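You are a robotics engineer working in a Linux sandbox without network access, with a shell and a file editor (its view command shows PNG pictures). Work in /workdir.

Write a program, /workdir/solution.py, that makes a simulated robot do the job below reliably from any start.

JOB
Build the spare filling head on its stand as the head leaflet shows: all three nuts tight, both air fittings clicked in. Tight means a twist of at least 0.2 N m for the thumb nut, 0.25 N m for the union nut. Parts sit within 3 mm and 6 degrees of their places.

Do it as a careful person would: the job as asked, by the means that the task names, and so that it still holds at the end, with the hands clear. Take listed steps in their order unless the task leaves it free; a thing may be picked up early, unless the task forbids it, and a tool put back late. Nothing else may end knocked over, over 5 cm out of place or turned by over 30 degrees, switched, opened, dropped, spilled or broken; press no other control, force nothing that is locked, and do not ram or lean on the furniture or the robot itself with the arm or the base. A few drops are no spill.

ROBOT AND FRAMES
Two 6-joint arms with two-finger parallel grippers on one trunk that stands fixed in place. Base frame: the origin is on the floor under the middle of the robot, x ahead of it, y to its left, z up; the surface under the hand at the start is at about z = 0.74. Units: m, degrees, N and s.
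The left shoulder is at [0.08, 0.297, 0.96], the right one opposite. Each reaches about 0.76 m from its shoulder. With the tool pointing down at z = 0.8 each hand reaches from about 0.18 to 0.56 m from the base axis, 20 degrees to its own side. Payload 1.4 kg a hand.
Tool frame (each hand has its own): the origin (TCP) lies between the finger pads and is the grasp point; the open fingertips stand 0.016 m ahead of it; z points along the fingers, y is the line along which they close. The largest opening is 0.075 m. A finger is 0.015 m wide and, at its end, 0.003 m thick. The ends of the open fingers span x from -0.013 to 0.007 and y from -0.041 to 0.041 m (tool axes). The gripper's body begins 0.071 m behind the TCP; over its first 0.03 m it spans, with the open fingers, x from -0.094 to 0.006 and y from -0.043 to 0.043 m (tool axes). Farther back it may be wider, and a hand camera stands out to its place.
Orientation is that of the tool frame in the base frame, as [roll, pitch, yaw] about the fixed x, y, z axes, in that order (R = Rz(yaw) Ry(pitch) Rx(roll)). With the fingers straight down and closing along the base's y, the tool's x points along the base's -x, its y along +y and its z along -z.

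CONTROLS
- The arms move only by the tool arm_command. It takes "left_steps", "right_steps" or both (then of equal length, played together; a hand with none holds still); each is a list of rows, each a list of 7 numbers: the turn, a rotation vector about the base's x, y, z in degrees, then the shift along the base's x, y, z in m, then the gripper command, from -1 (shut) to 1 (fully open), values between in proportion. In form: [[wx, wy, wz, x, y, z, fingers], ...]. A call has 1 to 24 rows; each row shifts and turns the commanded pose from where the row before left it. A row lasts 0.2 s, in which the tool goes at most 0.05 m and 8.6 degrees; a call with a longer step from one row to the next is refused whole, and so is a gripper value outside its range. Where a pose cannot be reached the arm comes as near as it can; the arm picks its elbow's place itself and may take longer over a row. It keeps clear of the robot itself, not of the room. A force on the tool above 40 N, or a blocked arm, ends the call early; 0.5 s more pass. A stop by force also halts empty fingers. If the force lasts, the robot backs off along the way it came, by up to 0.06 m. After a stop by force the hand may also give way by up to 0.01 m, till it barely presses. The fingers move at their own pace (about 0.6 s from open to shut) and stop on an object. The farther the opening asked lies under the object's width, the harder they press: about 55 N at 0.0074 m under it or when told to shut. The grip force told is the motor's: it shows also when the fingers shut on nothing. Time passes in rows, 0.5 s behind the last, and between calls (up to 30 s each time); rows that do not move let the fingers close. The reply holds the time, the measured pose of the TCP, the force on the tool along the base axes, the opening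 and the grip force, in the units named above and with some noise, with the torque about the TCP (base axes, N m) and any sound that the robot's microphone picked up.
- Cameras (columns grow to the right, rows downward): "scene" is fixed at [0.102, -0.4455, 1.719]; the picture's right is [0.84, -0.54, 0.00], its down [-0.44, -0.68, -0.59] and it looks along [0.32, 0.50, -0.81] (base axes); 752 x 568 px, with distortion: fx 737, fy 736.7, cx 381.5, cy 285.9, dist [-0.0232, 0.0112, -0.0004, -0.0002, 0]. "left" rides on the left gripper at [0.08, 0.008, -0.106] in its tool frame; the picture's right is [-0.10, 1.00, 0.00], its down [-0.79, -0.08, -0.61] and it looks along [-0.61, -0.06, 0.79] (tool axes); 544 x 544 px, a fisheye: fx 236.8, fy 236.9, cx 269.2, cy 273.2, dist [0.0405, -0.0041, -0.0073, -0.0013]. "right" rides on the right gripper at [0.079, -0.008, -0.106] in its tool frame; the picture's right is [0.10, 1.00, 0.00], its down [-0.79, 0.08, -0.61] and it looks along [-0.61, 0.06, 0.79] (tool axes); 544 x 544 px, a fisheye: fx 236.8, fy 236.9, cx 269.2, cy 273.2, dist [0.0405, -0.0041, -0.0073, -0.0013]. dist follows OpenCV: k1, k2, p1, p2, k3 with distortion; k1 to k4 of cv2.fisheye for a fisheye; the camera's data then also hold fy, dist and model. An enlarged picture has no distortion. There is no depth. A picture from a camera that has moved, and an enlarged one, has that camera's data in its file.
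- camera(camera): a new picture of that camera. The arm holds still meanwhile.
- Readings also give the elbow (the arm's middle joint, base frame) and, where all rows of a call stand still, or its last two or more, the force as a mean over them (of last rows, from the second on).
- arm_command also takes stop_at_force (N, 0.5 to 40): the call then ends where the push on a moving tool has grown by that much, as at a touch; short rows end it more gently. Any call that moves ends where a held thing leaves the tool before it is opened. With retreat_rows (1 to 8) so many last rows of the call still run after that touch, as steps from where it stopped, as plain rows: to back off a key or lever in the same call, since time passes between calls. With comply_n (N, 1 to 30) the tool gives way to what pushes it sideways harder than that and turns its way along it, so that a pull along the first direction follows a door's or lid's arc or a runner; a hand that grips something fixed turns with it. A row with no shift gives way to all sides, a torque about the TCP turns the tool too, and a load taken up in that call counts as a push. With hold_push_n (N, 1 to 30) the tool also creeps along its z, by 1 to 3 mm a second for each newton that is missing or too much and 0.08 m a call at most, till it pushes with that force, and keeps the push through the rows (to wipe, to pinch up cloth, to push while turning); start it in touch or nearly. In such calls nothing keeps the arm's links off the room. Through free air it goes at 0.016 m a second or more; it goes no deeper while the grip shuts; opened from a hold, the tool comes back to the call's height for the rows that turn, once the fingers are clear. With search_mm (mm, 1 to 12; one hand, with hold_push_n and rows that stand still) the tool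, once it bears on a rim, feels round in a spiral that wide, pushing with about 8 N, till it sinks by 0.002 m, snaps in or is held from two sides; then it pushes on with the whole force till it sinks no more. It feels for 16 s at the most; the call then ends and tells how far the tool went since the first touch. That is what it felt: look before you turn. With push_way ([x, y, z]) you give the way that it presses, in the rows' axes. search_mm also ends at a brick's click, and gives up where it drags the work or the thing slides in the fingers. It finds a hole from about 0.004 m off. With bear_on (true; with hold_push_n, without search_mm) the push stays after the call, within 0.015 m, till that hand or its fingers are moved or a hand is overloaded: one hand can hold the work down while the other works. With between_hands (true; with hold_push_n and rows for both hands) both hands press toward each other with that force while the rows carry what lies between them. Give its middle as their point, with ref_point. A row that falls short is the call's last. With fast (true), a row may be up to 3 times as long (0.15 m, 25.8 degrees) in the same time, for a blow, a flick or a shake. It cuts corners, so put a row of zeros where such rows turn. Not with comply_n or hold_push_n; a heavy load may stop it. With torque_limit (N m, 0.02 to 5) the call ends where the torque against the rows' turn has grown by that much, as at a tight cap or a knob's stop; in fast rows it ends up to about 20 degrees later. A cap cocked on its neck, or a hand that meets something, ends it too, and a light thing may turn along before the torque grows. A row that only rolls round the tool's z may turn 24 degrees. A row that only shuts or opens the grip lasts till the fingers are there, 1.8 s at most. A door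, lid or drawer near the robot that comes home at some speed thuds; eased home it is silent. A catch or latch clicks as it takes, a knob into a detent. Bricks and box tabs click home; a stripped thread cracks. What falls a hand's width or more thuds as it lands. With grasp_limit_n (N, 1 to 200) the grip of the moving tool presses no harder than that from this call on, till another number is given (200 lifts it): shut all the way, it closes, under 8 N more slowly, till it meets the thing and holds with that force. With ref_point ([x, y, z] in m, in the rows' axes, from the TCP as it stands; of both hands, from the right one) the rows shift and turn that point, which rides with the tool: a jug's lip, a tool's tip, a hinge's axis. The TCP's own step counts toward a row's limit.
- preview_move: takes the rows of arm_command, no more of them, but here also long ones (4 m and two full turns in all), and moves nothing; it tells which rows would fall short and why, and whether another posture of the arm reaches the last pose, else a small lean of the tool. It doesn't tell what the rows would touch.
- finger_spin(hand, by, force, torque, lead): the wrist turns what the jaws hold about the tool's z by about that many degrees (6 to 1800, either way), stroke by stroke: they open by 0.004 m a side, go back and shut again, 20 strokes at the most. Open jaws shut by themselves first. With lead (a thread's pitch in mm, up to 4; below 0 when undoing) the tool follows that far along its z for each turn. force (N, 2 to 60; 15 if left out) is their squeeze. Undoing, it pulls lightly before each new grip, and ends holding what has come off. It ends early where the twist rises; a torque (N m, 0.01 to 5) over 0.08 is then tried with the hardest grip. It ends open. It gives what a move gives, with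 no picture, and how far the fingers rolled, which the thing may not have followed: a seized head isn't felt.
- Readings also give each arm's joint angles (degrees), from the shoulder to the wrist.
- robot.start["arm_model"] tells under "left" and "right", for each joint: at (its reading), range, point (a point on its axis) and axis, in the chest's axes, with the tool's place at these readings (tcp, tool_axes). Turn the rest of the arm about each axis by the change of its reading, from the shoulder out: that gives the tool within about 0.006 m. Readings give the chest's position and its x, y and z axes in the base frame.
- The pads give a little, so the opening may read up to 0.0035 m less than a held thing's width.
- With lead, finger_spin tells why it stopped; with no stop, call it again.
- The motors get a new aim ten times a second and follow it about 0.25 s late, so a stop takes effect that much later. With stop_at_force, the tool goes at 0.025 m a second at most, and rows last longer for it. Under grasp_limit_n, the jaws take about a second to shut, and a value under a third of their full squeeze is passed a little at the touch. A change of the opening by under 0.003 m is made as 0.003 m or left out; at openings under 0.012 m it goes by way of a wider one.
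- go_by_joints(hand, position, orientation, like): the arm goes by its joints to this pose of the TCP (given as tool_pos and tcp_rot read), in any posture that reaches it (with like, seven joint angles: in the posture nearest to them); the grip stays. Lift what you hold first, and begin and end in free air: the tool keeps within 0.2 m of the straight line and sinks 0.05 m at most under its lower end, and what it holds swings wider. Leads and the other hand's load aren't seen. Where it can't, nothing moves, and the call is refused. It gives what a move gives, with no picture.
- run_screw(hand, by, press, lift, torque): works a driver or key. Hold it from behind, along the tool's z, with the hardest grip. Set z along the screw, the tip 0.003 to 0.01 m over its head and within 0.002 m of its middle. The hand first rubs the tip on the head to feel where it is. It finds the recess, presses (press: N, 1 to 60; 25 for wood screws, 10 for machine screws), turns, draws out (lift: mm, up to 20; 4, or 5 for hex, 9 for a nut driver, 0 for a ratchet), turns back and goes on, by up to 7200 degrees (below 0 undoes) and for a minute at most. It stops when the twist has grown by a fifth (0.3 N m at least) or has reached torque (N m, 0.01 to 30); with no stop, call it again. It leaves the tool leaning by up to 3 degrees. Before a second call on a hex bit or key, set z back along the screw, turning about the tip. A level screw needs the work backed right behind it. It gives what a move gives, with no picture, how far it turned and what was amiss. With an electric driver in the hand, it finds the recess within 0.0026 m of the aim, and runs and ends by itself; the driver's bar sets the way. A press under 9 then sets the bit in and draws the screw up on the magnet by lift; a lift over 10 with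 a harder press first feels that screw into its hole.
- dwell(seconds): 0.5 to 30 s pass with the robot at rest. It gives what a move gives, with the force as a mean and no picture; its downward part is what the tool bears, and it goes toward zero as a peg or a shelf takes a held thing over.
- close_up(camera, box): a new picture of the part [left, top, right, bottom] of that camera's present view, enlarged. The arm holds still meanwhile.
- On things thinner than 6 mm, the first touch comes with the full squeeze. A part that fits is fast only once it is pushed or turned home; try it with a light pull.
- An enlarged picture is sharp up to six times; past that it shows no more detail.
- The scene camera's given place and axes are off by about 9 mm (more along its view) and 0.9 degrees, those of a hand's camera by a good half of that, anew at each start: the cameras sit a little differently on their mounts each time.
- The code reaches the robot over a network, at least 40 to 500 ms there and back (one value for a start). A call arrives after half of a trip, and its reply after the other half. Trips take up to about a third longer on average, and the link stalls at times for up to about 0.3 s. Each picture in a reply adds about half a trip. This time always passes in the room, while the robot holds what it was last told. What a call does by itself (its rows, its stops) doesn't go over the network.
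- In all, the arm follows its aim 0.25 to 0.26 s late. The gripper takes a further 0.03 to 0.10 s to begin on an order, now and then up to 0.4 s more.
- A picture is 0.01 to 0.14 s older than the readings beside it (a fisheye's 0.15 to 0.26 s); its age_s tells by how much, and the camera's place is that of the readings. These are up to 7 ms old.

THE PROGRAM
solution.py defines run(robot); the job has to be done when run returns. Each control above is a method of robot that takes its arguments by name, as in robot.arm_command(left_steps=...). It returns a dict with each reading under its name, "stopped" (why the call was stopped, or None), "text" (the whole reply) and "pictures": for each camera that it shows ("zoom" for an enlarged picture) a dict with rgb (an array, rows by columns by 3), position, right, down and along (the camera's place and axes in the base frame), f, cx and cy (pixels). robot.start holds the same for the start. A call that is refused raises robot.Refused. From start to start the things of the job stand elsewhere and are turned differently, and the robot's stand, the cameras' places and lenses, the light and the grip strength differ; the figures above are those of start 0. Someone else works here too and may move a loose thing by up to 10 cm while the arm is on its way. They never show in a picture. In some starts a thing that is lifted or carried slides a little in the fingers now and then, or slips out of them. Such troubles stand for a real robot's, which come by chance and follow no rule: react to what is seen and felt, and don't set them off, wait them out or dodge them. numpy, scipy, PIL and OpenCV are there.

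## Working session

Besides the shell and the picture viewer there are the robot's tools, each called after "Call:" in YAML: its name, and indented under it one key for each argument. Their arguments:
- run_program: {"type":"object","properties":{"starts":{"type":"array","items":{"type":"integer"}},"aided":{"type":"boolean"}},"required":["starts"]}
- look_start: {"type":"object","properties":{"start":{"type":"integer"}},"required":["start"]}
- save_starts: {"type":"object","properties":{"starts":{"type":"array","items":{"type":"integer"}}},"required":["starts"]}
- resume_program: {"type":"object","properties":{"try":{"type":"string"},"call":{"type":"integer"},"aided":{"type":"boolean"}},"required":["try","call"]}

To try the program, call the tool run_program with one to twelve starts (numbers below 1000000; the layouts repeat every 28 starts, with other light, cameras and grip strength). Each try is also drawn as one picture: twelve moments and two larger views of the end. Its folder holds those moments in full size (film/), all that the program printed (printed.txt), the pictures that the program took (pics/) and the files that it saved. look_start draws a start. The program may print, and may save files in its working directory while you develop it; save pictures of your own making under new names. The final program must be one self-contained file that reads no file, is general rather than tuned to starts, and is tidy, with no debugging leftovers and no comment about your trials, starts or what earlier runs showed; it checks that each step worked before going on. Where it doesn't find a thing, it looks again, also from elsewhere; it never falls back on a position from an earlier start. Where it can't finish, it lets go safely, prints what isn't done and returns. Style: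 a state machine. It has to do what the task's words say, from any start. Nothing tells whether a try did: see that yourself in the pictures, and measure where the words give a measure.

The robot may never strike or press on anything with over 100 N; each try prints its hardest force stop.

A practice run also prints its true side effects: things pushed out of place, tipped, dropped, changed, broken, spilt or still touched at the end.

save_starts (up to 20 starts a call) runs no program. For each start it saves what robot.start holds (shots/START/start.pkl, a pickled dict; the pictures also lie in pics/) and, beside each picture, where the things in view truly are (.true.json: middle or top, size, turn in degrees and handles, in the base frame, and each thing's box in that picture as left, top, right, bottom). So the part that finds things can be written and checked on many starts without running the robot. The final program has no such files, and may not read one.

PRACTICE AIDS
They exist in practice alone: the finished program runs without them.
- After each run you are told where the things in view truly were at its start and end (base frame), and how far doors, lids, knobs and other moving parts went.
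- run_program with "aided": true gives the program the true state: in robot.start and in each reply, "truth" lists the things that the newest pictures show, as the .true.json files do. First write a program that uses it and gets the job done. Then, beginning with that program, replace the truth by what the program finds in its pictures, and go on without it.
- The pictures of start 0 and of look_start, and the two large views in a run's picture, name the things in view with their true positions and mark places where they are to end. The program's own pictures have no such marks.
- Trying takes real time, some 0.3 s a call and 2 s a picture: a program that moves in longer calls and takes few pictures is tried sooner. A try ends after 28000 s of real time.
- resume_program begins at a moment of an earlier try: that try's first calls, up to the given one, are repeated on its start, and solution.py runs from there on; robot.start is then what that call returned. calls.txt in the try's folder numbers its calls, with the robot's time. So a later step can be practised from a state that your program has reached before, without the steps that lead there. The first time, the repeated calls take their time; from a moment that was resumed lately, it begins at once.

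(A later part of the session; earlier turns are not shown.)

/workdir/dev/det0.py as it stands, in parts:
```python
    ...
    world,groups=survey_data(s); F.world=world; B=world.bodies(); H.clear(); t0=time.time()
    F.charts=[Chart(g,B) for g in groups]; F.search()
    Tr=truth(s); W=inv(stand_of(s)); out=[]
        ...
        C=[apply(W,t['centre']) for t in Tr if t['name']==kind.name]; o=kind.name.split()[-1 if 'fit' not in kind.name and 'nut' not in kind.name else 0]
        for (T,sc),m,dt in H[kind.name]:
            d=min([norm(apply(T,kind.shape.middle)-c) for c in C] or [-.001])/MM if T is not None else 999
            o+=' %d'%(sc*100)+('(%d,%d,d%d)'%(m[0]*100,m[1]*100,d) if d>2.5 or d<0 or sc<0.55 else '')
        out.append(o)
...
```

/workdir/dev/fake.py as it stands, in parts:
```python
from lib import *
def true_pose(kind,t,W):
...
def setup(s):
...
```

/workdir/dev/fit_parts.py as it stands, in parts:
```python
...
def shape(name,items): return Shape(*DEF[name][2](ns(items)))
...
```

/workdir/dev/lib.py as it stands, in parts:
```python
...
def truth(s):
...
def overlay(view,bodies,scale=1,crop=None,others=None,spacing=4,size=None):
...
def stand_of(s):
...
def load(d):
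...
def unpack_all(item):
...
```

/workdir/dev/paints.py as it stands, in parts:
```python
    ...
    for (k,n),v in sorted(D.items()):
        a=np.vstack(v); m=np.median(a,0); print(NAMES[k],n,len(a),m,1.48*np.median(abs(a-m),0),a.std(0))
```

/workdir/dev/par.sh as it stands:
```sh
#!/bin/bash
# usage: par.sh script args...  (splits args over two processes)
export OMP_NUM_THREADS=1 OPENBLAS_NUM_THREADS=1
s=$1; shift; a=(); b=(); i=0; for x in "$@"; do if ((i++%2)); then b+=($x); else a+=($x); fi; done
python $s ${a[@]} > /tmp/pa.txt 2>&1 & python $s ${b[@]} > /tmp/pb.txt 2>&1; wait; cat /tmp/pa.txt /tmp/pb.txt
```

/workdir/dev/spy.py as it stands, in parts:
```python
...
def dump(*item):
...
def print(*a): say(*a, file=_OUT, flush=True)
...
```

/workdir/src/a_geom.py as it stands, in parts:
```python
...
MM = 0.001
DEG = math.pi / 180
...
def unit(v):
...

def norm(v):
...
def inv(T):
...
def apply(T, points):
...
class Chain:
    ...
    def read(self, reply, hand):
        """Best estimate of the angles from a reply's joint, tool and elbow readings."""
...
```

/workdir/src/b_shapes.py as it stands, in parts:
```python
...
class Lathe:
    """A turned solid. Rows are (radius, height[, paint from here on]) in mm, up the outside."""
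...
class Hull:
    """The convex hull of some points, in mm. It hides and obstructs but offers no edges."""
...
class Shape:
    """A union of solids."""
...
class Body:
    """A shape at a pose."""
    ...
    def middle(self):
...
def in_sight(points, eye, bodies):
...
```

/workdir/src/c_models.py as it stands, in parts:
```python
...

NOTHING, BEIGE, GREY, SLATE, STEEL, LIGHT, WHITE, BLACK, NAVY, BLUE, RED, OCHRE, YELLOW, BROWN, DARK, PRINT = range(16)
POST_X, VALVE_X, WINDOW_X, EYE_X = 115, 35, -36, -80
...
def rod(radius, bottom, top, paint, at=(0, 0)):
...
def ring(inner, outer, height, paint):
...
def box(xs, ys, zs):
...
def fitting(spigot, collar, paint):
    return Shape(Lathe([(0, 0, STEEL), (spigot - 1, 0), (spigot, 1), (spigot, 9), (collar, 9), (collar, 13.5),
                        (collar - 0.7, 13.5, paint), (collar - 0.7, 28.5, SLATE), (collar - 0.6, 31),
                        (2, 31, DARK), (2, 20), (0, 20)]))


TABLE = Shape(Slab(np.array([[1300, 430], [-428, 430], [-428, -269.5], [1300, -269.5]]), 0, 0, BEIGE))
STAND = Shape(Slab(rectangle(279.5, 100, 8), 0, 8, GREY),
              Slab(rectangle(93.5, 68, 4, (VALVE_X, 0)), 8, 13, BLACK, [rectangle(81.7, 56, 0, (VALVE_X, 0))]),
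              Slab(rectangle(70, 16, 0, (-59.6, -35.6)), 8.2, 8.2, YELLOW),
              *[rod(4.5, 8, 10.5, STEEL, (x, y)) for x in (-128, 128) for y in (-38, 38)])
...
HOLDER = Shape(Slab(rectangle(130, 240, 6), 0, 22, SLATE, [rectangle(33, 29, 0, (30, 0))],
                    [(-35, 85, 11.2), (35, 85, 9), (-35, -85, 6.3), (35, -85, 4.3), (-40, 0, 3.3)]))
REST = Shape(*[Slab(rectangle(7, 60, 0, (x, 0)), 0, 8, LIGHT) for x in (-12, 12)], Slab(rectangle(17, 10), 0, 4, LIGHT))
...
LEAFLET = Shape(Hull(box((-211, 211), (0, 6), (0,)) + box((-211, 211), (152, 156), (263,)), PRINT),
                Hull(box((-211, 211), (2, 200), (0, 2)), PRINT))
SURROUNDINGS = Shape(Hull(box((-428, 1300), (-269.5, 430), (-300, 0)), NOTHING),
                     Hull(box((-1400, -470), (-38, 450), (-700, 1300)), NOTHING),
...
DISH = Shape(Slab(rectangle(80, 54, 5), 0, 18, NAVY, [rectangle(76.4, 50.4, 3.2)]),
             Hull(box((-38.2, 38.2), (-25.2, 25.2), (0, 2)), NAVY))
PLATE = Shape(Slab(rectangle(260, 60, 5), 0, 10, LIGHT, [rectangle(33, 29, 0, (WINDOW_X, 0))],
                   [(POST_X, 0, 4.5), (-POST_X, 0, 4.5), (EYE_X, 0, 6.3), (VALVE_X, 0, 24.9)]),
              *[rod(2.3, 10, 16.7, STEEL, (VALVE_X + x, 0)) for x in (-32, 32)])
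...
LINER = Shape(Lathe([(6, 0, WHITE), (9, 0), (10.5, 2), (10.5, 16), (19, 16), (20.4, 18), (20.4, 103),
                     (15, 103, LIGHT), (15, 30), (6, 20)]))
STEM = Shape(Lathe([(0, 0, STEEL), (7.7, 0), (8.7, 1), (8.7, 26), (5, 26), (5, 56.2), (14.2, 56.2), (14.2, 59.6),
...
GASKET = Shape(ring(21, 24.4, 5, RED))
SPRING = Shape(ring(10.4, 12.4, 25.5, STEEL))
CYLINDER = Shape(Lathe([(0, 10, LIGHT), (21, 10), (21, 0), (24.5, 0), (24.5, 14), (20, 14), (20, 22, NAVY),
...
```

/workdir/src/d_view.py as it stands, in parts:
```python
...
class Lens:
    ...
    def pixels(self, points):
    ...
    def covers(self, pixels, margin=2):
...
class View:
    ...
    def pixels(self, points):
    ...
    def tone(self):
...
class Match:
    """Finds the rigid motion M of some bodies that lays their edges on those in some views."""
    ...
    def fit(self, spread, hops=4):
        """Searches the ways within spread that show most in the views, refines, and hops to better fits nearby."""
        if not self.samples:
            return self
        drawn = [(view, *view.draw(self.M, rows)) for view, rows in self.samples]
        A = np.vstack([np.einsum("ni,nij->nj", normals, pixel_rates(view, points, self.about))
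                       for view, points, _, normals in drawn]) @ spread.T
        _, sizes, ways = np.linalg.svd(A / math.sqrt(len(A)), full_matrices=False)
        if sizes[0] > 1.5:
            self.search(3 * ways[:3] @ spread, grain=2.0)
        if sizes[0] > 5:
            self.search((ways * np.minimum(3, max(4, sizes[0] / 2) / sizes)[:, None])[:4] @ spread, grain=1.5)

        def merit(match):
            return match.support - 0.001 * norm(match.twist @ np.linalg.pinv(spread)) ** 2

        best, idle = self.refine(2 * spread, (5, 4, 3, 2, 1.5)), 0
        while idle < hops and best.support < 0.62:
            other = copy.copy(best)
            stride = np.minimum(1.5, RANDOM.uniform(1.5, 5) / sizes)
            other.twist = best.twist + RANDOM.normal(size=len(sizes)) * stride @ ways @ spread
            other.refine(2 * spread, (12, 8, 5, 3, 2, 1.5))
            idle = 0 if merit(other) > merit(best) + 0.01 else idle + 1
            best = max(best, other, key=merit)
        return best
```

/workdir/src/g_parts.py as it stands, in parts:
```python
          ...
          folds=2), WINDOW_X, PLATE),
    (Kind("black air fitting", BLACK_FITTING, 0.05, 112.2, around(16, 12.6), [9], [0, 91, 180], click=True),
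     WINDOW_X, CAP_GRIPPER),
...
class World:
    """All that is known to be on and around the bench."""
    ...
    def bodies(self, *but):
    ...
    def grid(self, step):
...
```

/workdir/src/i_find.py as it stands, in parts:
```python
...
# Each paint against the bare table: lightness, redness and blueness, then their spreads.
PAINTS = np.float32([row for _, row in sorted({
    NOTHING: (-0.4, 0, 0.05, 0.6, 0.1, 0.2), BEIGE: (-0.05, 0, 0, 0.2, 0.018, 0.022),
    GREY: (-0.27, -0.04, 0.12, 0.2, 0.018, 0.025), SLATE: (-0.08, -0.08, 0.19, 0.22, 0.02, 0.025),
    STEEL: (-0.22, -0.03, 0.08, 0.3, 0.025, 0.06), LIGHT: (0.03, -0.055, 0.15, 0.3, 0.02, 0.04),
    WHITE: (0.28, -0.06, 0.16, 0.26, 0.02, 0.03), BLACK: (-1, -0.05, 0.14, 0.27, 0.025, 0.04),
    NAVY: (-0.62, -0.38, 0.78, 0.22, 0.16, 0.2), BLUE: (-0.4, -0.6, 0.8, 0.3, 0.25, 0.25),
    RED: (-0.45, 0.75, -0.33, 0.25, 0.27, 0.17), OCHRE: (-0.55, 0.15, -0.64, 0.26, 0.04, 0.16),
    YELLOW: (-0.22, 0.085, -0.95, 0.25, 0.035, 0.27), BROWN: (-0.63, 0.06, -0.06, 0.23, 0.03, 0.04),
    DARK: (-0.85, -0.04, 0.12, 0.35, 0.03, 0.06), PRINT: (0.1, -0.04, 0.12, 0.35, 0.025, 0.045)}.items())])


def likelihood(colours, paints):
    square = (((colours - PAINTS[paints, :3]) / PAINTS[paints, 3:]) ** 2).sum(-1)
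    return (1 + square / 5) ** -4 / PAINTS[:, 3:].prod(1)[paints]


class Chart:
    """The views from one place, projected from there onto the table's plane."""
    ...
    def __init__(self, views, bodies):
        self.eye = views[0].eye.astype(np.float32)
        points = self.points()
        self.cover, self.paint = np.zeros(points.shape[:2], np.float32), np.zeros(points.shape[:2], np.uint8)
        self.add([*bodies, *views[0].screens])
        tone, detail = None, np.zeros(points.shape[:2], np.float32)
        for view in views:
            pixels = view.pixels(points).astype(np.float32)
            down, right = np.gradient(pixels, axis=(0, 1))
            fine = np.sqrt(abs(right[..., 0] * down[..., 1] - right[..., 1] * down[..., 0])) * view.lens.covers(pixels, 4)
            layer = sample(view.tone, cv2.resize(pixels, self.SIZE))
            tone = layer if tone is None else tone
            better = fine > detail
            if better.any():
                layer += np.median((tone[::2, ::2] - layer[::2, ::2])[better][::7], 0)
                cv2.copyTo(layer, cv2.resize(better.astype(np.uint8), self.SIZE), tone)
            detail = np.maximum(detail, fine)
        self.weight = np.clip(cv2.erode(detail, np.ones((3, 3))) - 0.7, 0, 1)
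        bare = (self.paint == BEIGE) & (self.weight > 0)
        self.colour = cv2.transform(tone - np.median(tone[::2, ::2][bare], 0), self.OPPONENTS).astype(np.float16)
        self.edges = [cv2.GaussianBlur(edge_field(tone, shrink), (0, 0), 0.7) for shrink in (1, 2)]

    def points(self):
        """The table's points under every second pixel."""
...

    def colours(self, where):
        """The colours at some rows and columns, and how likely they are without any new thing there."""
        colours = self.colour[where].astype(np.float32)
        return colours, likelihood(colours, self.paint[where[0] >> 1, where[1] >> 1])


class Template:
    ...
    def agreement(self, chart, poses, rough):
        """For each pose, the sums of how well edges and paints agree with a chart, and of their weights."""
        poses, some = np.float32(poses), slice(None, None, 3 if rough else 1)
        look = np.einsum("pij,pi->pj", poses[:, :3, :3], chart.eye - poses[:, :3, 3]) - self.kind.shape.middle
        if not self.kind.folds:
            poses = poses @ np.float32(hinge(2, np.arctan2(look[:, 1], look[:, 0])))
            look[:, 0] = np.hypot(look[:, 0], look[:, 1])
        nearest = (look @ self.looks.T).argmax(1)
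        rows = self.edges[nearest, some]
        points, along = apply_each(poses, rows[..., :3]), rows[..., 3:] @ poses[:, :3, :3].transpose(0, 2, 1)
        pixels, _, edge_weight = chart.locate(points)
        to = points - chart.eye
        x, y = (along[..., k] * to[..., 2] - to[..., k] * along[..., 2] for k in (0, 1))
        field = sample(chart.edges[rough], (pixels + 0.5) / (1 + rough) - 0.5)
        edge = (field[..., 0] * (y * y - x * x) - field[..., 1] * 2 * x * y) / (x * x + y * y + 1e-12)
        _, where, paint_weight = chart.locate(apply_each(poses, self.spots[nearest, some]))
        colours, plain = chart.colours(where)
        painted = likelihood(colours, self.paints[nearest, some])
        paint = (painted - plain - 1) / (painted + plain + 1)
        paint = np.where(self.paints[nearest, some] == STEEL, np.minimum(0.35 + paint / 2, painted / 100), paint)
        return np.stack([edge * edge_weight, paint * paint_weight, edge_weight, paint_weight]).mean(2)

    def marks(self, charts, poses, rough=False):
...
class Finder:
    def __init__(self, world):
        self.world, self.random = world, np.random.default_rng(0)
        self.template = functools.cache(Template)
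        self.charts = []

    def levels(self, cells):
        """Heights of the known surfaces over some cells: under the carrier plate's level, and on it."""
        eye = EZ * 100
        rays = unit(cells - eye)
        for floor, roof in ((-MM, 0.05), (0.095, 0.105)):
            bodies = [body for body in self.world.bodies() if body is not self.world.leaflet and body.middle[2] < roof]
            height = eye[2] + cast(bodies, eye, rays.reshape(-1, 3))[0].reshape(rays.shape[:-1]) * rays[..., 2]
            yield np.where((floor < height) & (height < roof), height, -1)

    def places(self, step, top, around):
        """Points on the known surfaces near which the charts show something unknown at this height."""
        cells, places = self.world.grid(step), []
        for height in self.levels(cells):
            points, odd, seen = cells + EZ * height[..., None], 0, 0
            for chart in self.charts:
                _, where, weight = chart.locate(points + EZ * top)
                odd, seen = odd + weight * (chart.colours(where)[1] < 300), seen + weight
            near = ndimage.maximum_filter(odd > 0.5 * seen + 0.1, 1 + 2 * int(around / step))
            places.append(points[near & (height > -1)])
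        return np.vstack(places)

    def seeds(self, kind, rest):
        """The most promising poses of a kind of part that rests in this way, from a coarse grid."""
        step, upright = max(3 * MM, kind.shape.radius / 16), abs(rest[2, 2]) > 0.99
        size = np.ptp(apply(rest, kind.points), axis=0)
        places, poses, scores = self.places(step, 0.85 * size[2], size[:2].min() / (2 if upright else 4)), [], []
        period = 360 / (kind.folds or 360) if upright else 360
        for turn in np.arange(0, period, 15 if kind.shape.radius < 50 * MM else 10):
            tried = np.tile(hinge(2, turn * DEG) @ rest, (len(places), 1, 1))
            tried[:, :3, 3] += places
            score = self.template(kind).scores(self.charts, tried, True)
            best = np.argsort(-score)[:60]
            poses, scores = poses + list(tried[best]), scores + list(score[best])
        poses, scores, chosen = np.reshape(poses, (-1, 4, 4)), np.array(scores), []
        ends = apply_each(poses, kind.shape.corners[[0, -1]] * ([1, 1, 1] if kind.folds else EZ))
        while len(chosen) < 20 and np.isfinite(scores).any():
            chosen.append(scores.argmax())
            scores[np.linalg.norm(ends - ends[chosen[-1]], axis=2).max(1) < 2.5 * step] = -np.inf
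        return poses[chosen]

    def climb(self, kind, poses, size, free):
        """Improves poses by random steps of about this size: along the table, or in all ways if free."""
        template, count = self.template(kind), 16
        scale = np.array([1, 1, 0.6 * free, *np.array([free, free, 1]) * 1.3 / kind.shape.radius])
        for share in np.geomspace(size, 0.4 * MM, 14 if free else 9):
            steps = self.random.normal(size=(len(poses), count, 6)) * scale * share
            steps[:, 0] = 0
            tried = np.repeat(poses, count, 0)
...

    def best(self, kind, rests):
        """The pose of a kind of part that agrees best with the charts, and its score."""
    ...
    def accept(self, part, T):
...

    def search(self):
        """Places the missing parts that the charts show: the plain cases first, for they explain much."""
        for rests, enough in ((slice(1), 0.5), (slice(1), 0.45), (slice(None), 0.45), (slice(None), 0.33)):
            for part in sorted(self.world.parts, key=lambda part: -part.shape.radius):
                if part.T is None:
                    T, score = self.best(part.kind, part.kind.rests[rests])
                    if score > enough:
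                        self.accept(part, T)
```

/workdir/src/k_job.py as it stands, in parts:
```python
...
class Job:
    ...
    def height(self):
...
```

```bash
cd /workdir && python - <<'EOF'
p='src/i_find.py'; s=open(p).read()
s=s.replace('''        colours = self.colour[where].astype(np.float32)
        return colours, likelihood(colours, self.paint[where[0] >> 1, where[1] >> 1])
''','''        colours, known = self.colour[where].astype(np.float32), self.paint[where[0] >> 1, where[1] >> 1]
        plain = likelihood(colours, known) + 0.3 * likelihood(colours, SHADE) * (known == BEIGE) + 1
        painted = likelihood(colours, paints)
        evidence = (painted - plain) / (painted + plain)
        evidence = np.where(paints == STEEL, np.minimum(0.35 + evidence / 2, painted / 100), evidence)
        return np.where(known == NOTHING, np.minimum(evidence, 0.2), evidence)
''')
s=s.replace('''    def colours(self, where):
        """The colours at some rows and columns, and how likely they are without any new thing there."""''','''    def evidence(self, where, paints):
        """From -1 to 1: do these paints explain some pixels better than what is known? Steel mirrors the table."""''')
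s=s.replace('''        colours, plain = chart.colours(where)
        painted = likelihood(colours, self.paints[nearest, some])
        paint = (painted - plain - 1) / (painted + plain + 1)
        paint = np.where(self.paints[nearest, some] == STEEL, np.minimum(0.35 + paint / 2, painted / 100), paint)
''','''        paint = chart.evidence(where, self.paints[nearest, some])
''')
s=s.replace("PRINT: (0.1, -0.04, 0.12, 0.35, 0.025, 0.045)}","PRINT: (0.1, -0.04, 0.12, 0.35, 0.025, 0.045),\n    SHADE: (-0.6, -0.01, 0.04, 0.25, 0.02, 0.03)}")
s=s.replace('''            bodies = [body for body in self.world.bodies() if body is not self.world.leaflet and body.middle[2] < roof]
''','''            bodies = [body for body in self.world.bodies() if body.shape in SHELVES and body.middle[2] < roof]
''')
s=s.replace('''    def places(self, step, top, around):
        """Points on the known surfaces near which the charts show something unknown at this height."""''','''    def places(self, step, paint, top, around):
        """Points on the known surfaces near which the charts show this paint at this height."""''')
s=s.replace("(chart.colours(where)[1] < 300)","(chart.evidence(where, paint) > 0.15)")
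s=s.replace('''        places, poses, scores = self.places(step, 0.85 * size[2], size[:2].min() / (2 if upright else 4)), [], []
''','''        paint, poses, scores = np.bincount(self.template(kind).paints.ravel()).argmax(), [], []
        places = self.places(step, paint, 0.85 * size[2], size[:2].min() / (2 if upright else 3))
''')
s=s.replace("self.random.normal","RANDOM.normal").replace("self.world, self.random = world, np.random.default_rng(0)","self.world = world")
open(p,'w').write(s)
p='src/c_models.py'; s=open(p).read()
s=s.replace("NOTHING, BEIGE, GREY, SLATE, STEEL, LIGHT, WHITE, BLACK, NAVY, BLUE, RED, OCHRE, YELLOW, BROWN, DARK, PRINT = range(16)","(NOTHING, BEIGE, GREY, SLATE, STEEL, LIGHT, WHITE, BLACK, NAVY, BLUE, RED, OCHRE, YELLOW, BROWN, DARK, PRINT,\n SHADE) = range(17)")
s+="SHELVES = (TABLE, STAND, HOLDER, REST, PLATE, DISH)\n"
s=s.replace("Hull(box((-211, 211), (2, 200), (0, 2)), PRINT))","Hull(box((-211, 211), (2, 200), (0, 2)), NOTHING))")
open(p,'w').write(s)
EOF
cat > dev/sv.py <<'EOF'
from fake import *
RUNS={int(d.split('start')[1]):d[9:] for d in sorted(glob.glob('/workdir/runs/019_*'))}
def survey_data(s):
    L=load(RUNS[s]); groups=[unpack_all(x) for x in L if x[0]=='views']
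    world=World(); world.leaflet.T=[x for x in L if x[0]=='leaflet'][0][1]
    f=f'/workdir/dev/found/reg{s}.pkl'
    if not os.path.exists(f):
        pickle.dump([inv(Match(g,world.bench,world.bodies(),about=g[0].eye*(g[0].camera!='scene')).fit(np.diag([3*MM]*3+[0.6*DEG]*3),15).M)@g[0].T for g in groups],open(f,'wb'))
    for g,T in zip(groups,pickle.load(open(f,'rb'))):
        for v in g: v.T=T
    return world,groups
EOF
sed -i 's/F.charts=\[Chart(g,B) for/F.charts=[Chart(g,[world.surroundings]+B) for/' dev/det0.py
python - <<'EOF'
p='/workdir/src/c_models.py'; s=open(p).read()
s=s.replace("(-269.5, 430), (-300, 0)), NOTHING)","(-269.5, 430), (-300, -0.2)), NOTHING)")
open(p,'w').write(s)
EOF
dev/par.sh dev/det0.py 1 2 3 4 5 7 9 11 12 15 16 18
```

```text
1 56s buffer 83 83|dish 95|plate 79|thumb 92 90|body 54(38,38,d0)|liner 80|stem 57|gasket 89|spring 62|cylinder 72|union 58|eye 65|gripper 61|black 31(15,54,d-1) 26(9,43,d-1) 54(34,48,d-1)|blue 9(13,-10,d138) 18(22,4,d254) 33(23,24,d154) 33(22,25,d154) 
3 39s buffer 81 80|dish 90|plate 79|thumb 89 87|body 50(36,35,d0)|liner 82|stem 53(39,35,d0)|gasket 87|spring 55|cylinder 72|union 55|eye 75|gripper 65|black 29(18,41,d-1) 20(14,13,d-1) 45(30,36,d-1)|blue 11(16,-12,d466) 12(17,-13,d465) 53(34,48,d0) 
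5 46s buffer 83 81|dish 89|plate 79|thumb 91 84|body 57|liner 69|stem 57|gasket 87|spring 59|cylinder 76|union 57|eye 64|gripper 52(41,29,d0)|black 37(21,54,d-1) 19(19,16,d-1) 50(26,61,d-1)|blue 29(24,28,d8) 41(29,45,d7) 54(33,52,d0) 
9 41s buffer 82 74|dish 90|plate 82|thumb 91 90|body 54(39,39,d2)|liner 79|stem 54(38,39,d0)|gasket 88|spring 54(30,59,d0)|cylinder 67|union 53(42,27,d0)|eye 57|gripper 62|black 28(9,47,d-1) 28(10,46,d-1) 46(29,44,d-1)|blue 14(14,14,d7) 12(13,-3,d10) 55 
12 80s buffer 90 81|dish 91|plate 81|thumb 91 86|body 57|liner 14(6,19,d43) 14(7,18,d43) 82|stem 50(34,41,d0)|gasket 88|spring 50(29,50,d0)|cylinder 71|union 56|eye 69|gripper 61|black 30(9,54,d-1) 30(9,54,d-1) 42(23,46,d-1) 41(23,46,d-1)|blue 16(14,5,d10) 16(14,4,d10) 55 
16 45s buffer 82 78|dish 96|plate 78|thumb 92 90|body 52(34,43,d1)|liner 83|stem 54(35,47,d0)|gasket 93|spring 59|cylinder 74|union 55|eye 28(16,44,d174) 7(12,3,d21) 66|gripper 62|black 31(19,44,d-1) 18(20,10,d-1) 49(30,48,d-1)|blue 0(0,0,d368) 3(12,-9,d478) 58 
2 91s buffer 86 81|dish 84|plate 79|thumb 92 88|body 54(34,48,d0)|liner 66|stem 53(33,49,d0)|gasket 88|spring 49(26,57,d0) 49(26,57,d0)|cylinder 72|union 53(41,27,d0)|eye 58|gripper 44(38,13,d0) 44(39,12,d0) 44(39,11,d0) 44(38,13,d1)|black 25(13,29,d-1) 24(10,37,d-1) 51(33,45,d-1)|blue 21(16,11,d10) 21(16,12,d10) 56 
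4 43s buffer 84 82|dish 90|plate 82|thumb 95 92|body 56|liner 92|stem 54(34,50,d0)|gasket 91|spring 57|cylinder 71|union 56|eye 59|gripper 59|black 27(19,37,d-1) 36(20,55,d-1) 51(32,45,d-1)|blue 36(20,55,d232) 36(19,55,d213) 56 
7 64s buffer 88 82|dish 87|plate 82|thumb 92 91|body 55|liner 77|stem 42(28,35,d0) 42(28,34,d0) 42(28,34,d0) 42(28,34,d0)|gasket 88|spring 57|cylinder 71|union 60|eye 67|gripper 61|black 30(15,52,d-1) 21(8,31,d-1) 54(37,40,d-1)|blue 13(13,15,d187) 14(14,16,d187) 25(19,14,d77) 25(19,13,d77) MISSING
11 72s buffer 86 78|dish 89|plate 83|thumb 96 86|body 54(35,47,d1)|liner 22(13,35,d41) 20(13,17,d107) 81|stem 53(32,52,d0)|gasket 91|spring 60|cylinder 72|union 60|eye 62|gripper 58|black 44(23,67,d-1) 47(23,74,d-1)|blue 20(17,21,d118) 22(23,10,d115) 25(16,22,d236) 25(16,23,d236) MISSING
15 57s buffer 88 85|dish 84|plate 80|thumb 92 90|body 50(35,38,d1)|liner 19(3,41,d18) 19(4,38,d22) 80|stem 52(32,51,d0)|gasket 84|spring 48(27,52,d2) 48(27,52,d2)|cylinder 75|union 59|eye 67|gripper 55|black 35(18,58,d-1) 33(16,43,d-1) 49(29,49,d-1)|blue 27(11,56,d233) 28(12,55,d234) 56 
18 53s buffer 88 78|dish 92|plate 84|thumb 86 82|body 48(36,29,d0) 48(36,28,d0)|liner 32(11,50,d18) 32(11,52,d18) 76|stem 48(35,33,d0) 48(35,33,d0)|gasket 87|spring 56|cylinder 50(32,45,d0)|union 64|eye 70|gripper 60|black 53(30,74,d-1)|blue 39(34,27,d139) 26(15,42,d162) 58 
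```

```bash
cd /workdir && python dev/paints.py | grep FITTING; cat > dev/show_found.py <<'EOF'
from sv import *
ims=[]
for a in sys.argv[1:]:
    s,i=map(int,a.split(':')[:2]); world,groups=survey_data(s)
    for p,T in zip(world.parts,pickle.load(open(f'dev/found/{s}.pkl','rb'))): p.T=T
    p=world.parts[i]
    if a.endswith('t'): p.T=true_pose(p.kind,next(t for t in truth(s) if t['name']==p.kind.name),inv(stand_of(s)))
    vs=[]; print(a,p.middle/MM,p.T[:3,2])
    size=lambda v: np.ptp(v.pixels(p.middle+unit(np.random.default_rng(0).normal(size=(50,3)))*0.01),axis=0).min()
    for g in groups:
        ok=[v for v in g if v.lens.covers(v.pixels(p.middle),20) and in_sight(p.middle[None],v.eye,v.screens)[0]]
        if ok: vs.append(max(ok,key=size))
    vs=sorted(vs,key=size)[::-1]
    for v in (vs*5)[:5]: ims.append(overlay(v,[p],crop=Body(Shape(rod(p.shape.radius/MM,-8,p.shape.high[2]/MM+8,0)),p.T),size=220,spacing=2,others=[]))
grid(ims,5,'dev/p.png')
EOF
python dev/show_found.py 1:16:t 7:16:t 11:16:t 11:15 18:15 12:15
```

```text
SLATE BLACK_FITTING 847 [-0.42 -0.06  0.16] [0.45 0.01 0.03] [0.41 0.02 0.04]
SLATE BLUE_FITTING 930 [-0.53 -0.07  0.18] [0.35 0.05 0.12] [0.32 0.12 0.16]
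STEEL BLACK_FITTING 1449 [-0.19 -0.04  0.11] [0.28 0.02 0.04] [0.31 0.02 0.05]
STEEL BLUE_FITTING 2248 [-0.23 -0.04  0.12] [0.3  0.03 0.06] [0.33 0.06 0.1 ]
BLACK BLACK_FITTING 2083 [-0.82 -0.05  0.15] [0.24 0.02 0.03] [0.28 0.02 0.04]
BLUE BLUE_FITTING 2636 [-0.31 -0.64  0.86] [0.19 0.3  0.23] [0.2  0.28 0.24]
DARK BLACK_FITTING 35 [-0.75 -0.06  0.16] [0.64 0.02 0.04] [0.58 0.02 0.03]
DARK BLUE_FITTING 45 [-0.89 -0.08  0.19] [0.36 0.05 0.09] [0.33 0.04 0.09]
1:16:t [-76.  -6.  16.] [-0.09  1.   -0.02]
7:16:t [-235.  -44.   15.] [0. 0. 1.]
11:16:t [-63.  -9.  16.] [ 0.94 -0.34 -0.02]
11:15 [38.46 52.23 15.27] [-0.28 -0.14  0.95]
18:15 [-29.09  56.75  12.04] [ 0.16 -0.34  0.93]
12:15 [-172.17 -141.97    6.96] [ 0.16  0.99 -0.02]
```

View /workdir/dev/p.png

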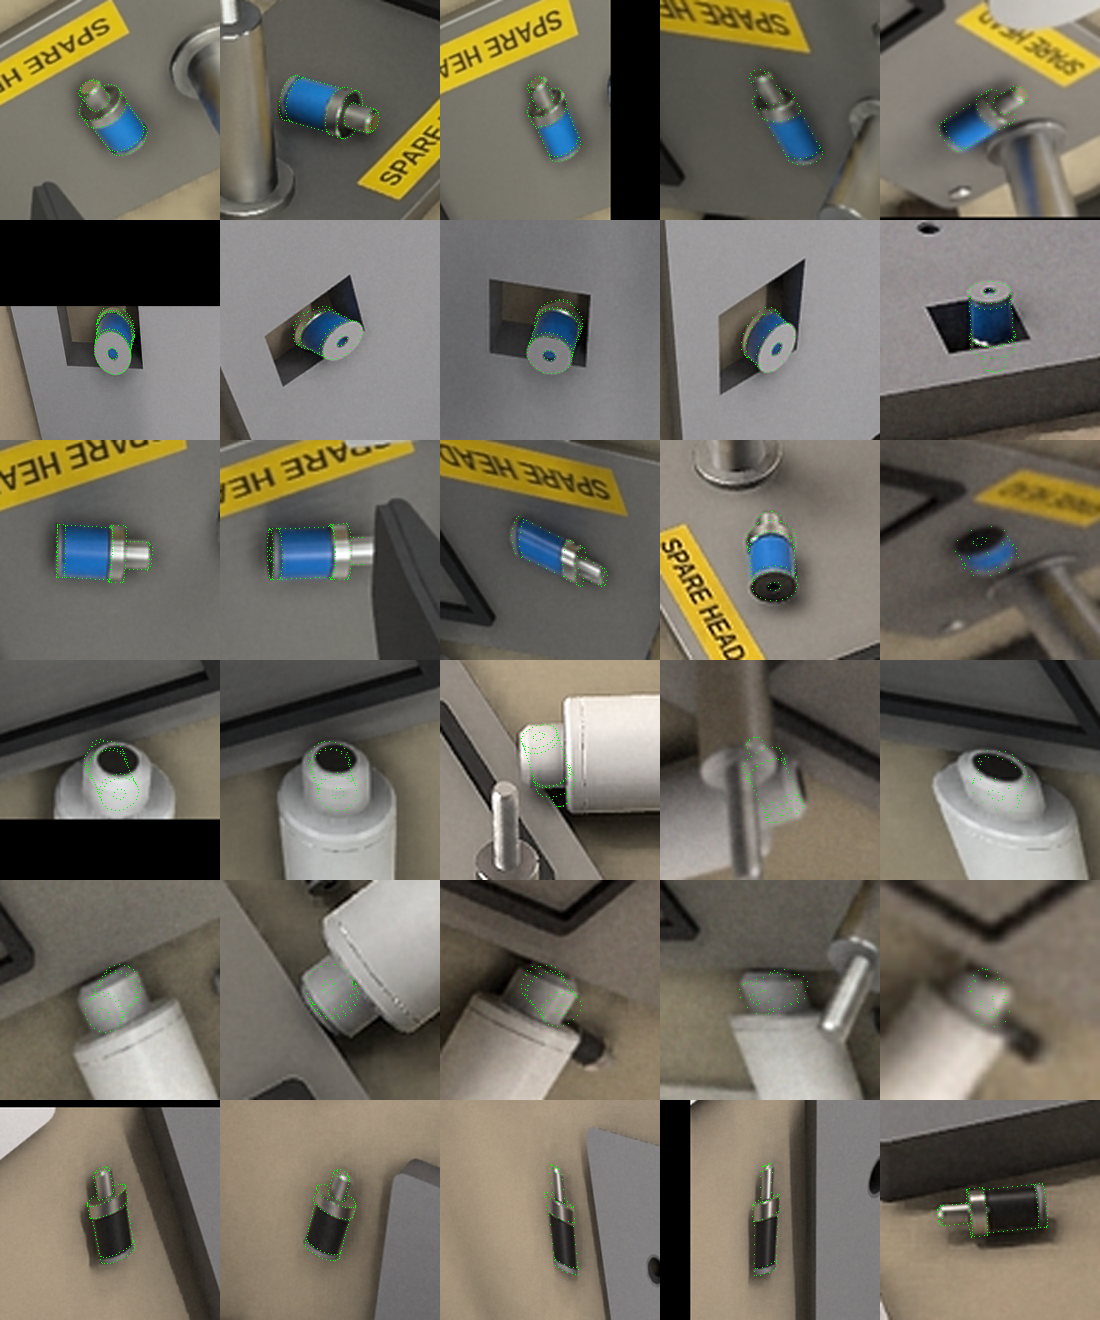

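```bash
cd /workdir && python - <<'EOF'
p='src/i_find.py'; s=open(p).read()
s=s.replace('''        self.colour = cv2.transform(tone - np.median(tone[::2, ::2][bare], 0), self.OPPONENTS).astype(np.float16)
''','''        colour = cv2.transform(tone - np.median(tone[::2, ::2][bare], 0), self.OPPONENTS)
        colour[..., 1:] /= np.sqrt(1 + (colour[..., 1:2] ** 2 + colour[..., 2:] ** 2) / 0.5 ** 2)
        self.colour = colour.astype(np.float16)
''')
old=s[s.index("    def search(self):"):]
new='''    def search(self):
        """Places the missing parts that the charts show: the plain cases and the large parts first."""
        parts = sorted(self.world.parts, key=lambda part: -part.shape.radius)
        for thorough, part in itertools.product((False, True), parts):
            if part.T is None and (thorough or not part.kind.click):
                T, score = self.best(part.kind, part.kind.rests[:1])
                if thorough and score < 0.47:
                    T, score = self.best(part.kind, part.kind.rests)
                if score > (0.37 if thorough else 0.6):
                    self.accept(part, T)
'''
s=s.replace(old,new)
open(p,'w').write(s)
p='src/g_parts.py'; s=open(p).read()
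s=s.replace("[0, 91, 180]","[91, 0, 180]")
open(p,'w').write(s)
p='src/c_models.py'; s=open(p).read()
s=s.replace("(15, 103, LIGHT), (15, 30), (6, 20)]","(15, 103, LIGHT), (15, 30), (6, 20, DARK)]").replace("(collar - 0.7, 28.5, SLATE)","(collar - 0.7, 28.5, STEEL)")
open(p,'w').write(s)
EOF
python - <<'EOF'
import pickle
for s,i in ((1,16),(11,15),(18,15)):
    L=pickle.load(open(f'/workdir/dev/found/{s}.pkl','rb')); L[i]=None; pickle.dump(L,open(f'/workdir/dev/found/{s}.pkl','wb'))
EOF
sed -i "s/np.median(a,0); print(NAMES\[k\],n,len(a),m,1.48\*np.median(abs(a-m),0),a.std(0))/np.median(a,0); print(NAMES[k],n,len(a),m.round(3).tolist(),(np.percentile(abs(a-m),80,axis=0)\/1.28).round(3).tolist())/" dev/paints.py; python dev/paints.py | grep -v "^[0-9]"
```

```text
NOTHING LEAFLET 10742 [-0.339, -0.039, 0.101] [0.343, 0.018, 0.033]
BEIGE TABLE 29100 [-0.0, -0.002, 0.001] [0.143, 0.008, 0.011]
GREY STAND 28800 [-0.269, -0.04, 0.119] [0.171, 0.013, 0.024]
SLATE HOLDER 24464 [-0.023, -0.071, 0.174] [0.162, 0.009, 0.012]
STEEL BLACK_FITTING 2057 [-0.281, -0.041, 0.117] [0.343, 0.024, 0.049]
STEEL BLUE_FITTING 2988 [-0.278, -0.041, 0.119] [0.331, 0.034, 0.085]
STEEL PHOTO_EYE 2828 [-0.243, -0.001, -0.002] [0.207, 0.017, 0.062]
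STEEL PLATE 989 [-0.08, -0.053, 0.144] [0.253, 0.011, 0.017]
STEEL POST 48741 [-0.204, -0.038, 0.117] [0.229, 0.019, 0.046]
STEEL SPRING 13587 [-0.252, -0.028, 0.085] [0.216, 0.015, 0.035]
STEEL STAND 4472 [-0.214, -0.04, 0.117] [0.273, 0.012, 0.02]
STEEL STEM 15823 [-0.135, -0.028, 0.088] [0.192, 0.021, 0.058]
STEEL UNION_NUT 23251 [-0.309, -0.011, 0.019] [0.268, 0.028, 0.086]
STEEL VALVE_BODY 22247 [-0.233, -0.02, 0.06] [0.177, 0.021, 0.056]
LIGHT CAP_GRIPPER 19891 [-0.021, -0.05, 0.141] [0.225, 0.02, 0.059]
LIGHT CYLINDER 20782 [-0.055, -0.052, 0.145] [0.194, 0.021, 0.061]
LIGHT LINER 6857 [-0.22, -0.055, 0.154] [0.26, 0.008, 0.011]
LIGHT PLATE 26037 [0.117, -0.061, 0.159] [0.278, 0.01, 0.017]
LIGHT REST 12711 [0.004, -0.021, 0.089] [0.285, 0.027, 0.042]
WHITE LINER 21072 [0.278, -0.054, 0.146] [0.25, 0.013, 0.026]
BLACK BLACK_FITTING 2003 [-0.82, -0.047, 0.145] [0.246, 0.018, 0.037]
BLACK BUFFER 13008 [-0.966, -0.045, 0.134] [0.328, 0.023, 0.053]
BLACK STAND 28154 [-0.988, -0.049, 0.15] [0.244, 0.014, 0.022]
NAVY CYLINDER 6358 [-0.595, -0.158, 0.376] [0.21, 0.043, 0.048]
NAVY DISH 18086 [-0.633, -0.204, 0.393] [0.173, 0.04, 0.008]
BLUE BLUE_FITTING 2636 [-0.314, -0.27, 0.356] [0.198, 0.051, 0.011]
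RED GASKET 8697 [-0.458, 0.391, -0.168] [0.188, 0.047, 0.032]
OCHRE THUMB_NUT 19443 [-0.576, 0.088, -0.389] [0.226, 0.012, 0.035]
YELLOW PHOTO_EYE 5594 [-0.258, 0.036, -0.447] [0.236, 0.016, 0.032]
YELLOW STAND 14472 [-0.185, 0.043, -0.436] [0.186, 0.012, 0.027]
BROWN CAP_GRIPPER 6972 [-0.637, 0.056, -0.059] [0.219, 0.024, 0.038]
DARK BLACK_FITTING 27 [-0.886, -0.055, 0.139] [0.478, 0.017, 0.03]
DARK BLUE_FITTING 45 [-0.892, -0.074, 0.178] [0.306, 0.034, 0.071]
DARK LINER 128 [-1.044, -0.037, 0.118] [0.247, 0.013, 0.023]
DARK THUMB_NUT 1393 [-1.242, 0.139, -0.311] [0.272, 0.041, 0.067]
DARK VALVE_BODY 15430 [-0.827, -0.043, 0.117] [0.26, 0.017, 0.035]
PRINT LEAFLET 24108 [0.198, -0.041, 0.116] [0.269, 0.018, 0.031]
```

```bash
cd /workdir && python - <<'EOF'
p='src/i_find.py'; s=open(p).read()
old=s[s.index("PAINTS = np"):s.index("def likelihood")]
new='''PAINTS = np.float32([row for _, row in sorted({
    NOTHING: (-0.4, 0, 0.05, 0.6, 0.1, 0.2), BEIGE: (-0.05, 0, 0, 0.2, 0.016, 0.02),
    GREY: (-0.27, -0.04, 0.12, 0.2, 0.018, 0.025), SLATE: (-0.1, -0.07, 0.17, 0.25, 0.016, 0.02),
    STEEL: (-0.22, -0.03, 0.09, 0.3, 0.024, 0.055), LIGHT: (0.03, -0.052, 0.145, 0.3, 0.02, 0.045),
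    WHITE: (0.28, -0.054, 0.146, 0.26, 0.018, 0.03), BLACK: (-0.95, -0.047, 0.14, 0.26, 0.022, 0.04),
    NAVY: (-0.62, -0.19, 0.385, 0.2, 0.045, 0.03), BLUE: (-0.32, -0.26, 0.355, 0.23, 0.05, 0.03),
    RED: (-0.45, 0.39, -0.17, 0.22, 0.05, 0.035), OCHRE: (-0.57, 0.09, -0.39, 0.24, 0.018, 0.04),
    YELLOW: (-0.22, 0.04, -0.44, 0.23, 0.018, 0.035), BROWN: (-0.63, 0.056, -0.06, 0.23, 0.026, 0.04),
    DARK: (-0.85, -0.04, 0.12, 0.35, 0.025, 0.05), PRINT: (0.1, -0.04, 0.116, 0.35, 0.022, 0.04),
    SHADE: (-0.6, -0.01, 0.04, 0.25, 0.02, 0.03)}.items())])


'''
s=s.replace(old,new).replace("(known == BEIGE) + 1","(known == BEIGE) + 8")
open(p,'w').write(s)
p='src/c_models.py'; s=open(p).read()
s=s.replace("SPRING = Shape(ring(10.4, 12.4, 25.5, STEEL))","SPRING = Shape(Lathe([(10.4, 0, STEEL), *[(12.4, 5.1 * coil) for coil in range(6)], (10.4, 25.5)]))")
open(p,'w').write(s)
p='dev/det0.py'; s=open(p).read()
s=s.replace("for (T,sc),m,dt in H[kind.name]:","for (T,sc),m,dt in H[kind.name][-1:]:").replace("d>2.5 or d<0 or sc<0.55","d>2.5 or d<0 or sc<0.47")
open(p,'w').write(s)
EOF
dev/par.sh dev/det0.py 1 2 3 4 5 7 9 11 12 15 16 18
```

```text
1 60s buffer 83|dish 98|plate 79|thumb 89|body 54|liner 80|stem 57|gasket 88|spring 59|cylinder 71|union 58|eye 64|gripper 60|black 55(34,52,d-1)|blue 48(27,51,d12) 
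3 47s buffer 80|dish 97|plate 78|thumb 86|body 50|liner 83|stem 53|gasket 88|spring 55|cylinder 73|union 54|eye 75|gripper 67|black 47(30,40,d-1)|blue 58 
5 64s buffer 80|dish 94|plate 79|thumb 75|body 57|liner 69|stem 57|gasket 88|spring 54|cylinder 76|union 56|eye 63|gripper 53|black 51(26,63,d-1)|blue 58 
9 59s buffer 73|dish 93|plate 82|thumb 89|body 54|liner 80|stem 54|gasket 89|spring 53|cylinder 67|union 52|eye 57|gripper 58|black 50(28,53,d-1)|blue 63 
12 96s buffer 80|dish 93|plate 81|thumb 84|body 56|liner 83|stem 50|gasket 88|spring 49|cylinder 71|union 55|eye 67|gripper 63|black 43(23,51,d-1)|blue 59 
16 55s buffer 77|dish 100|plate 78|thumb 88|body 52|liner 85|stem 54|gasket 93|spring 55|cylinder 74|union 54|eye 65|gripper 63|black 50(30,51,d-1)|blue 61 
2 78s buffer 80|dish 88|plate 79|thumb 86|body 54|liner 66|stem 53|gasket 88|spring 47|cylinder 73|union 52|eye 58|gripper 43(39,12,d0)|black 49(33,40,d-1)|blue 60 
4 58s buffer 81|dish 93|plate 82|thumb 90|body 56|liner 92|stem 54|gasket 89|spring 57|cylinder 72|union 55|eye 57|gripper 59|black 52(32,48,d-1)|blue 60 
7 67s buffer 81|dish 93|plate 82|thumb 89|body 54|liner 76|stem 42(28,36,d0)|gasket 88|spring 58|cylinder 71|union 60|eye 67|gripper 62|black 54(38,41,d-1)|blue 23(17,16,d96) MISSING
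11 94s buffer 78|dish 90|plate 83|thumb 84|body 53|liner 82|stem 53|gasket 91|spring 56|cylinder 73|union 59|eye 60|gripper 58|black 55(28,66,d-1)|blue 62 
15 70s buffer 84|dish 82|plate 80|thumb 89|body 50|liner 79|stem 52|gasket 85|spring 47(26,50,d3)|cylinder 75|union 58|eye 66|gripper 56|black 50(29,52,d-1)|blue 58 
18 62s buffer 78|dish 94|plate 83|thumb 80|body 48|liner 77|stem 48|gasket 88|spring 53|cylinder 71|union 63|eye 68|gripper 60|black 50(31,47,d-1)|blue 63 
```

```bash
cd /workdir && cat > dev/t.py <<'EOF'
from sv import *
import cProfile,pstats
for s in (1,7):
    world,groups=survey_data(s); F=Finder(world)
    for p,T in zip(world.parts[:-2],pickle.load(open(f'dev/found/{s}.pkl','rb'))): p.T=T
    F.charts=[Chart(g,[world.surroundings]+world.bodies()) for g in groups]
    k=world.parts[-1].kind; T=true_pose(k,next(t for t in truth(s) if t['name']==k.name),inv(stand_of(s))); mid=apply(T,k.shape.middle)
    print(F.template(k).marks(F.charts,T[None]).T,F.template(k).marks(F.charts,T[None],True).T)
    P=F.places(3*MM,BLUE,13*MM,5*MM); print(len(P),np.linalg.norm((P-mid)[:,:2],axis=1).min() if len(P) else 0, np.bincount(F.template(k).paints.ravel()))
pr=cProfile.Profile(); pr.enable(); k=world.parts[-2].kind; print(len(F.places(3*MM,BLACK,12*MM,5*MM))); F.best(k,k.rests); pr.disable(); pstats.Stats(pr).sort_stats('tottime').print_stats(8)
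EOF
python dev/t.py | cut -c1-150
```

```text
[[0.33 0.45]] [[0.21 0.41]]
93 0.0015811388300840741 [  0   0   0   0 708   0   0   0   0 430   0   0   0   0  14]
[[0.42 0.26]] [[0.31 0.31]]
66 0.0007071067811868425 [  0   0   0   0 708   0   0   0   0 430   0   0   0   0  14]
1795
         154691 function calls in 5.783 seconds

   Ordered by: internal time
   List reduced from 238 to 8 due to restriction <8>

   ncalls  tottime  percall  cumtime  percall filename:lineno(function)
     2457    1.252    0.001    2.175    0.001 /workdir/src/i_find.py:20(likelihood)
     6700    1.064    0.000    1.064    0.000 {method 'reduce' of 'numpy.ufunc' objects}
     1925    0.939    0.000    0.939    0.000 /workdir/src/i_find.py:67(pixels)
      763    0.599    0.001    4.806    0.006 /workdir/src/i_find.py:111(agreement)
      819    0.537    0.001    2.835    0.003 /workdir/src/i_find.py:78(evidence)
     1601    0.382    0.000    0.383    0.000 /workdir/src/a_geom.py:72(apply_each)
     3850    0.143    0.000    0.143    0.000 {method 'take' of 'numpy.ndarray' objects}
     5506    0.136    0.000    0.136    0.000 {method 'astype' of 'numpy.ndarray' objects}
```

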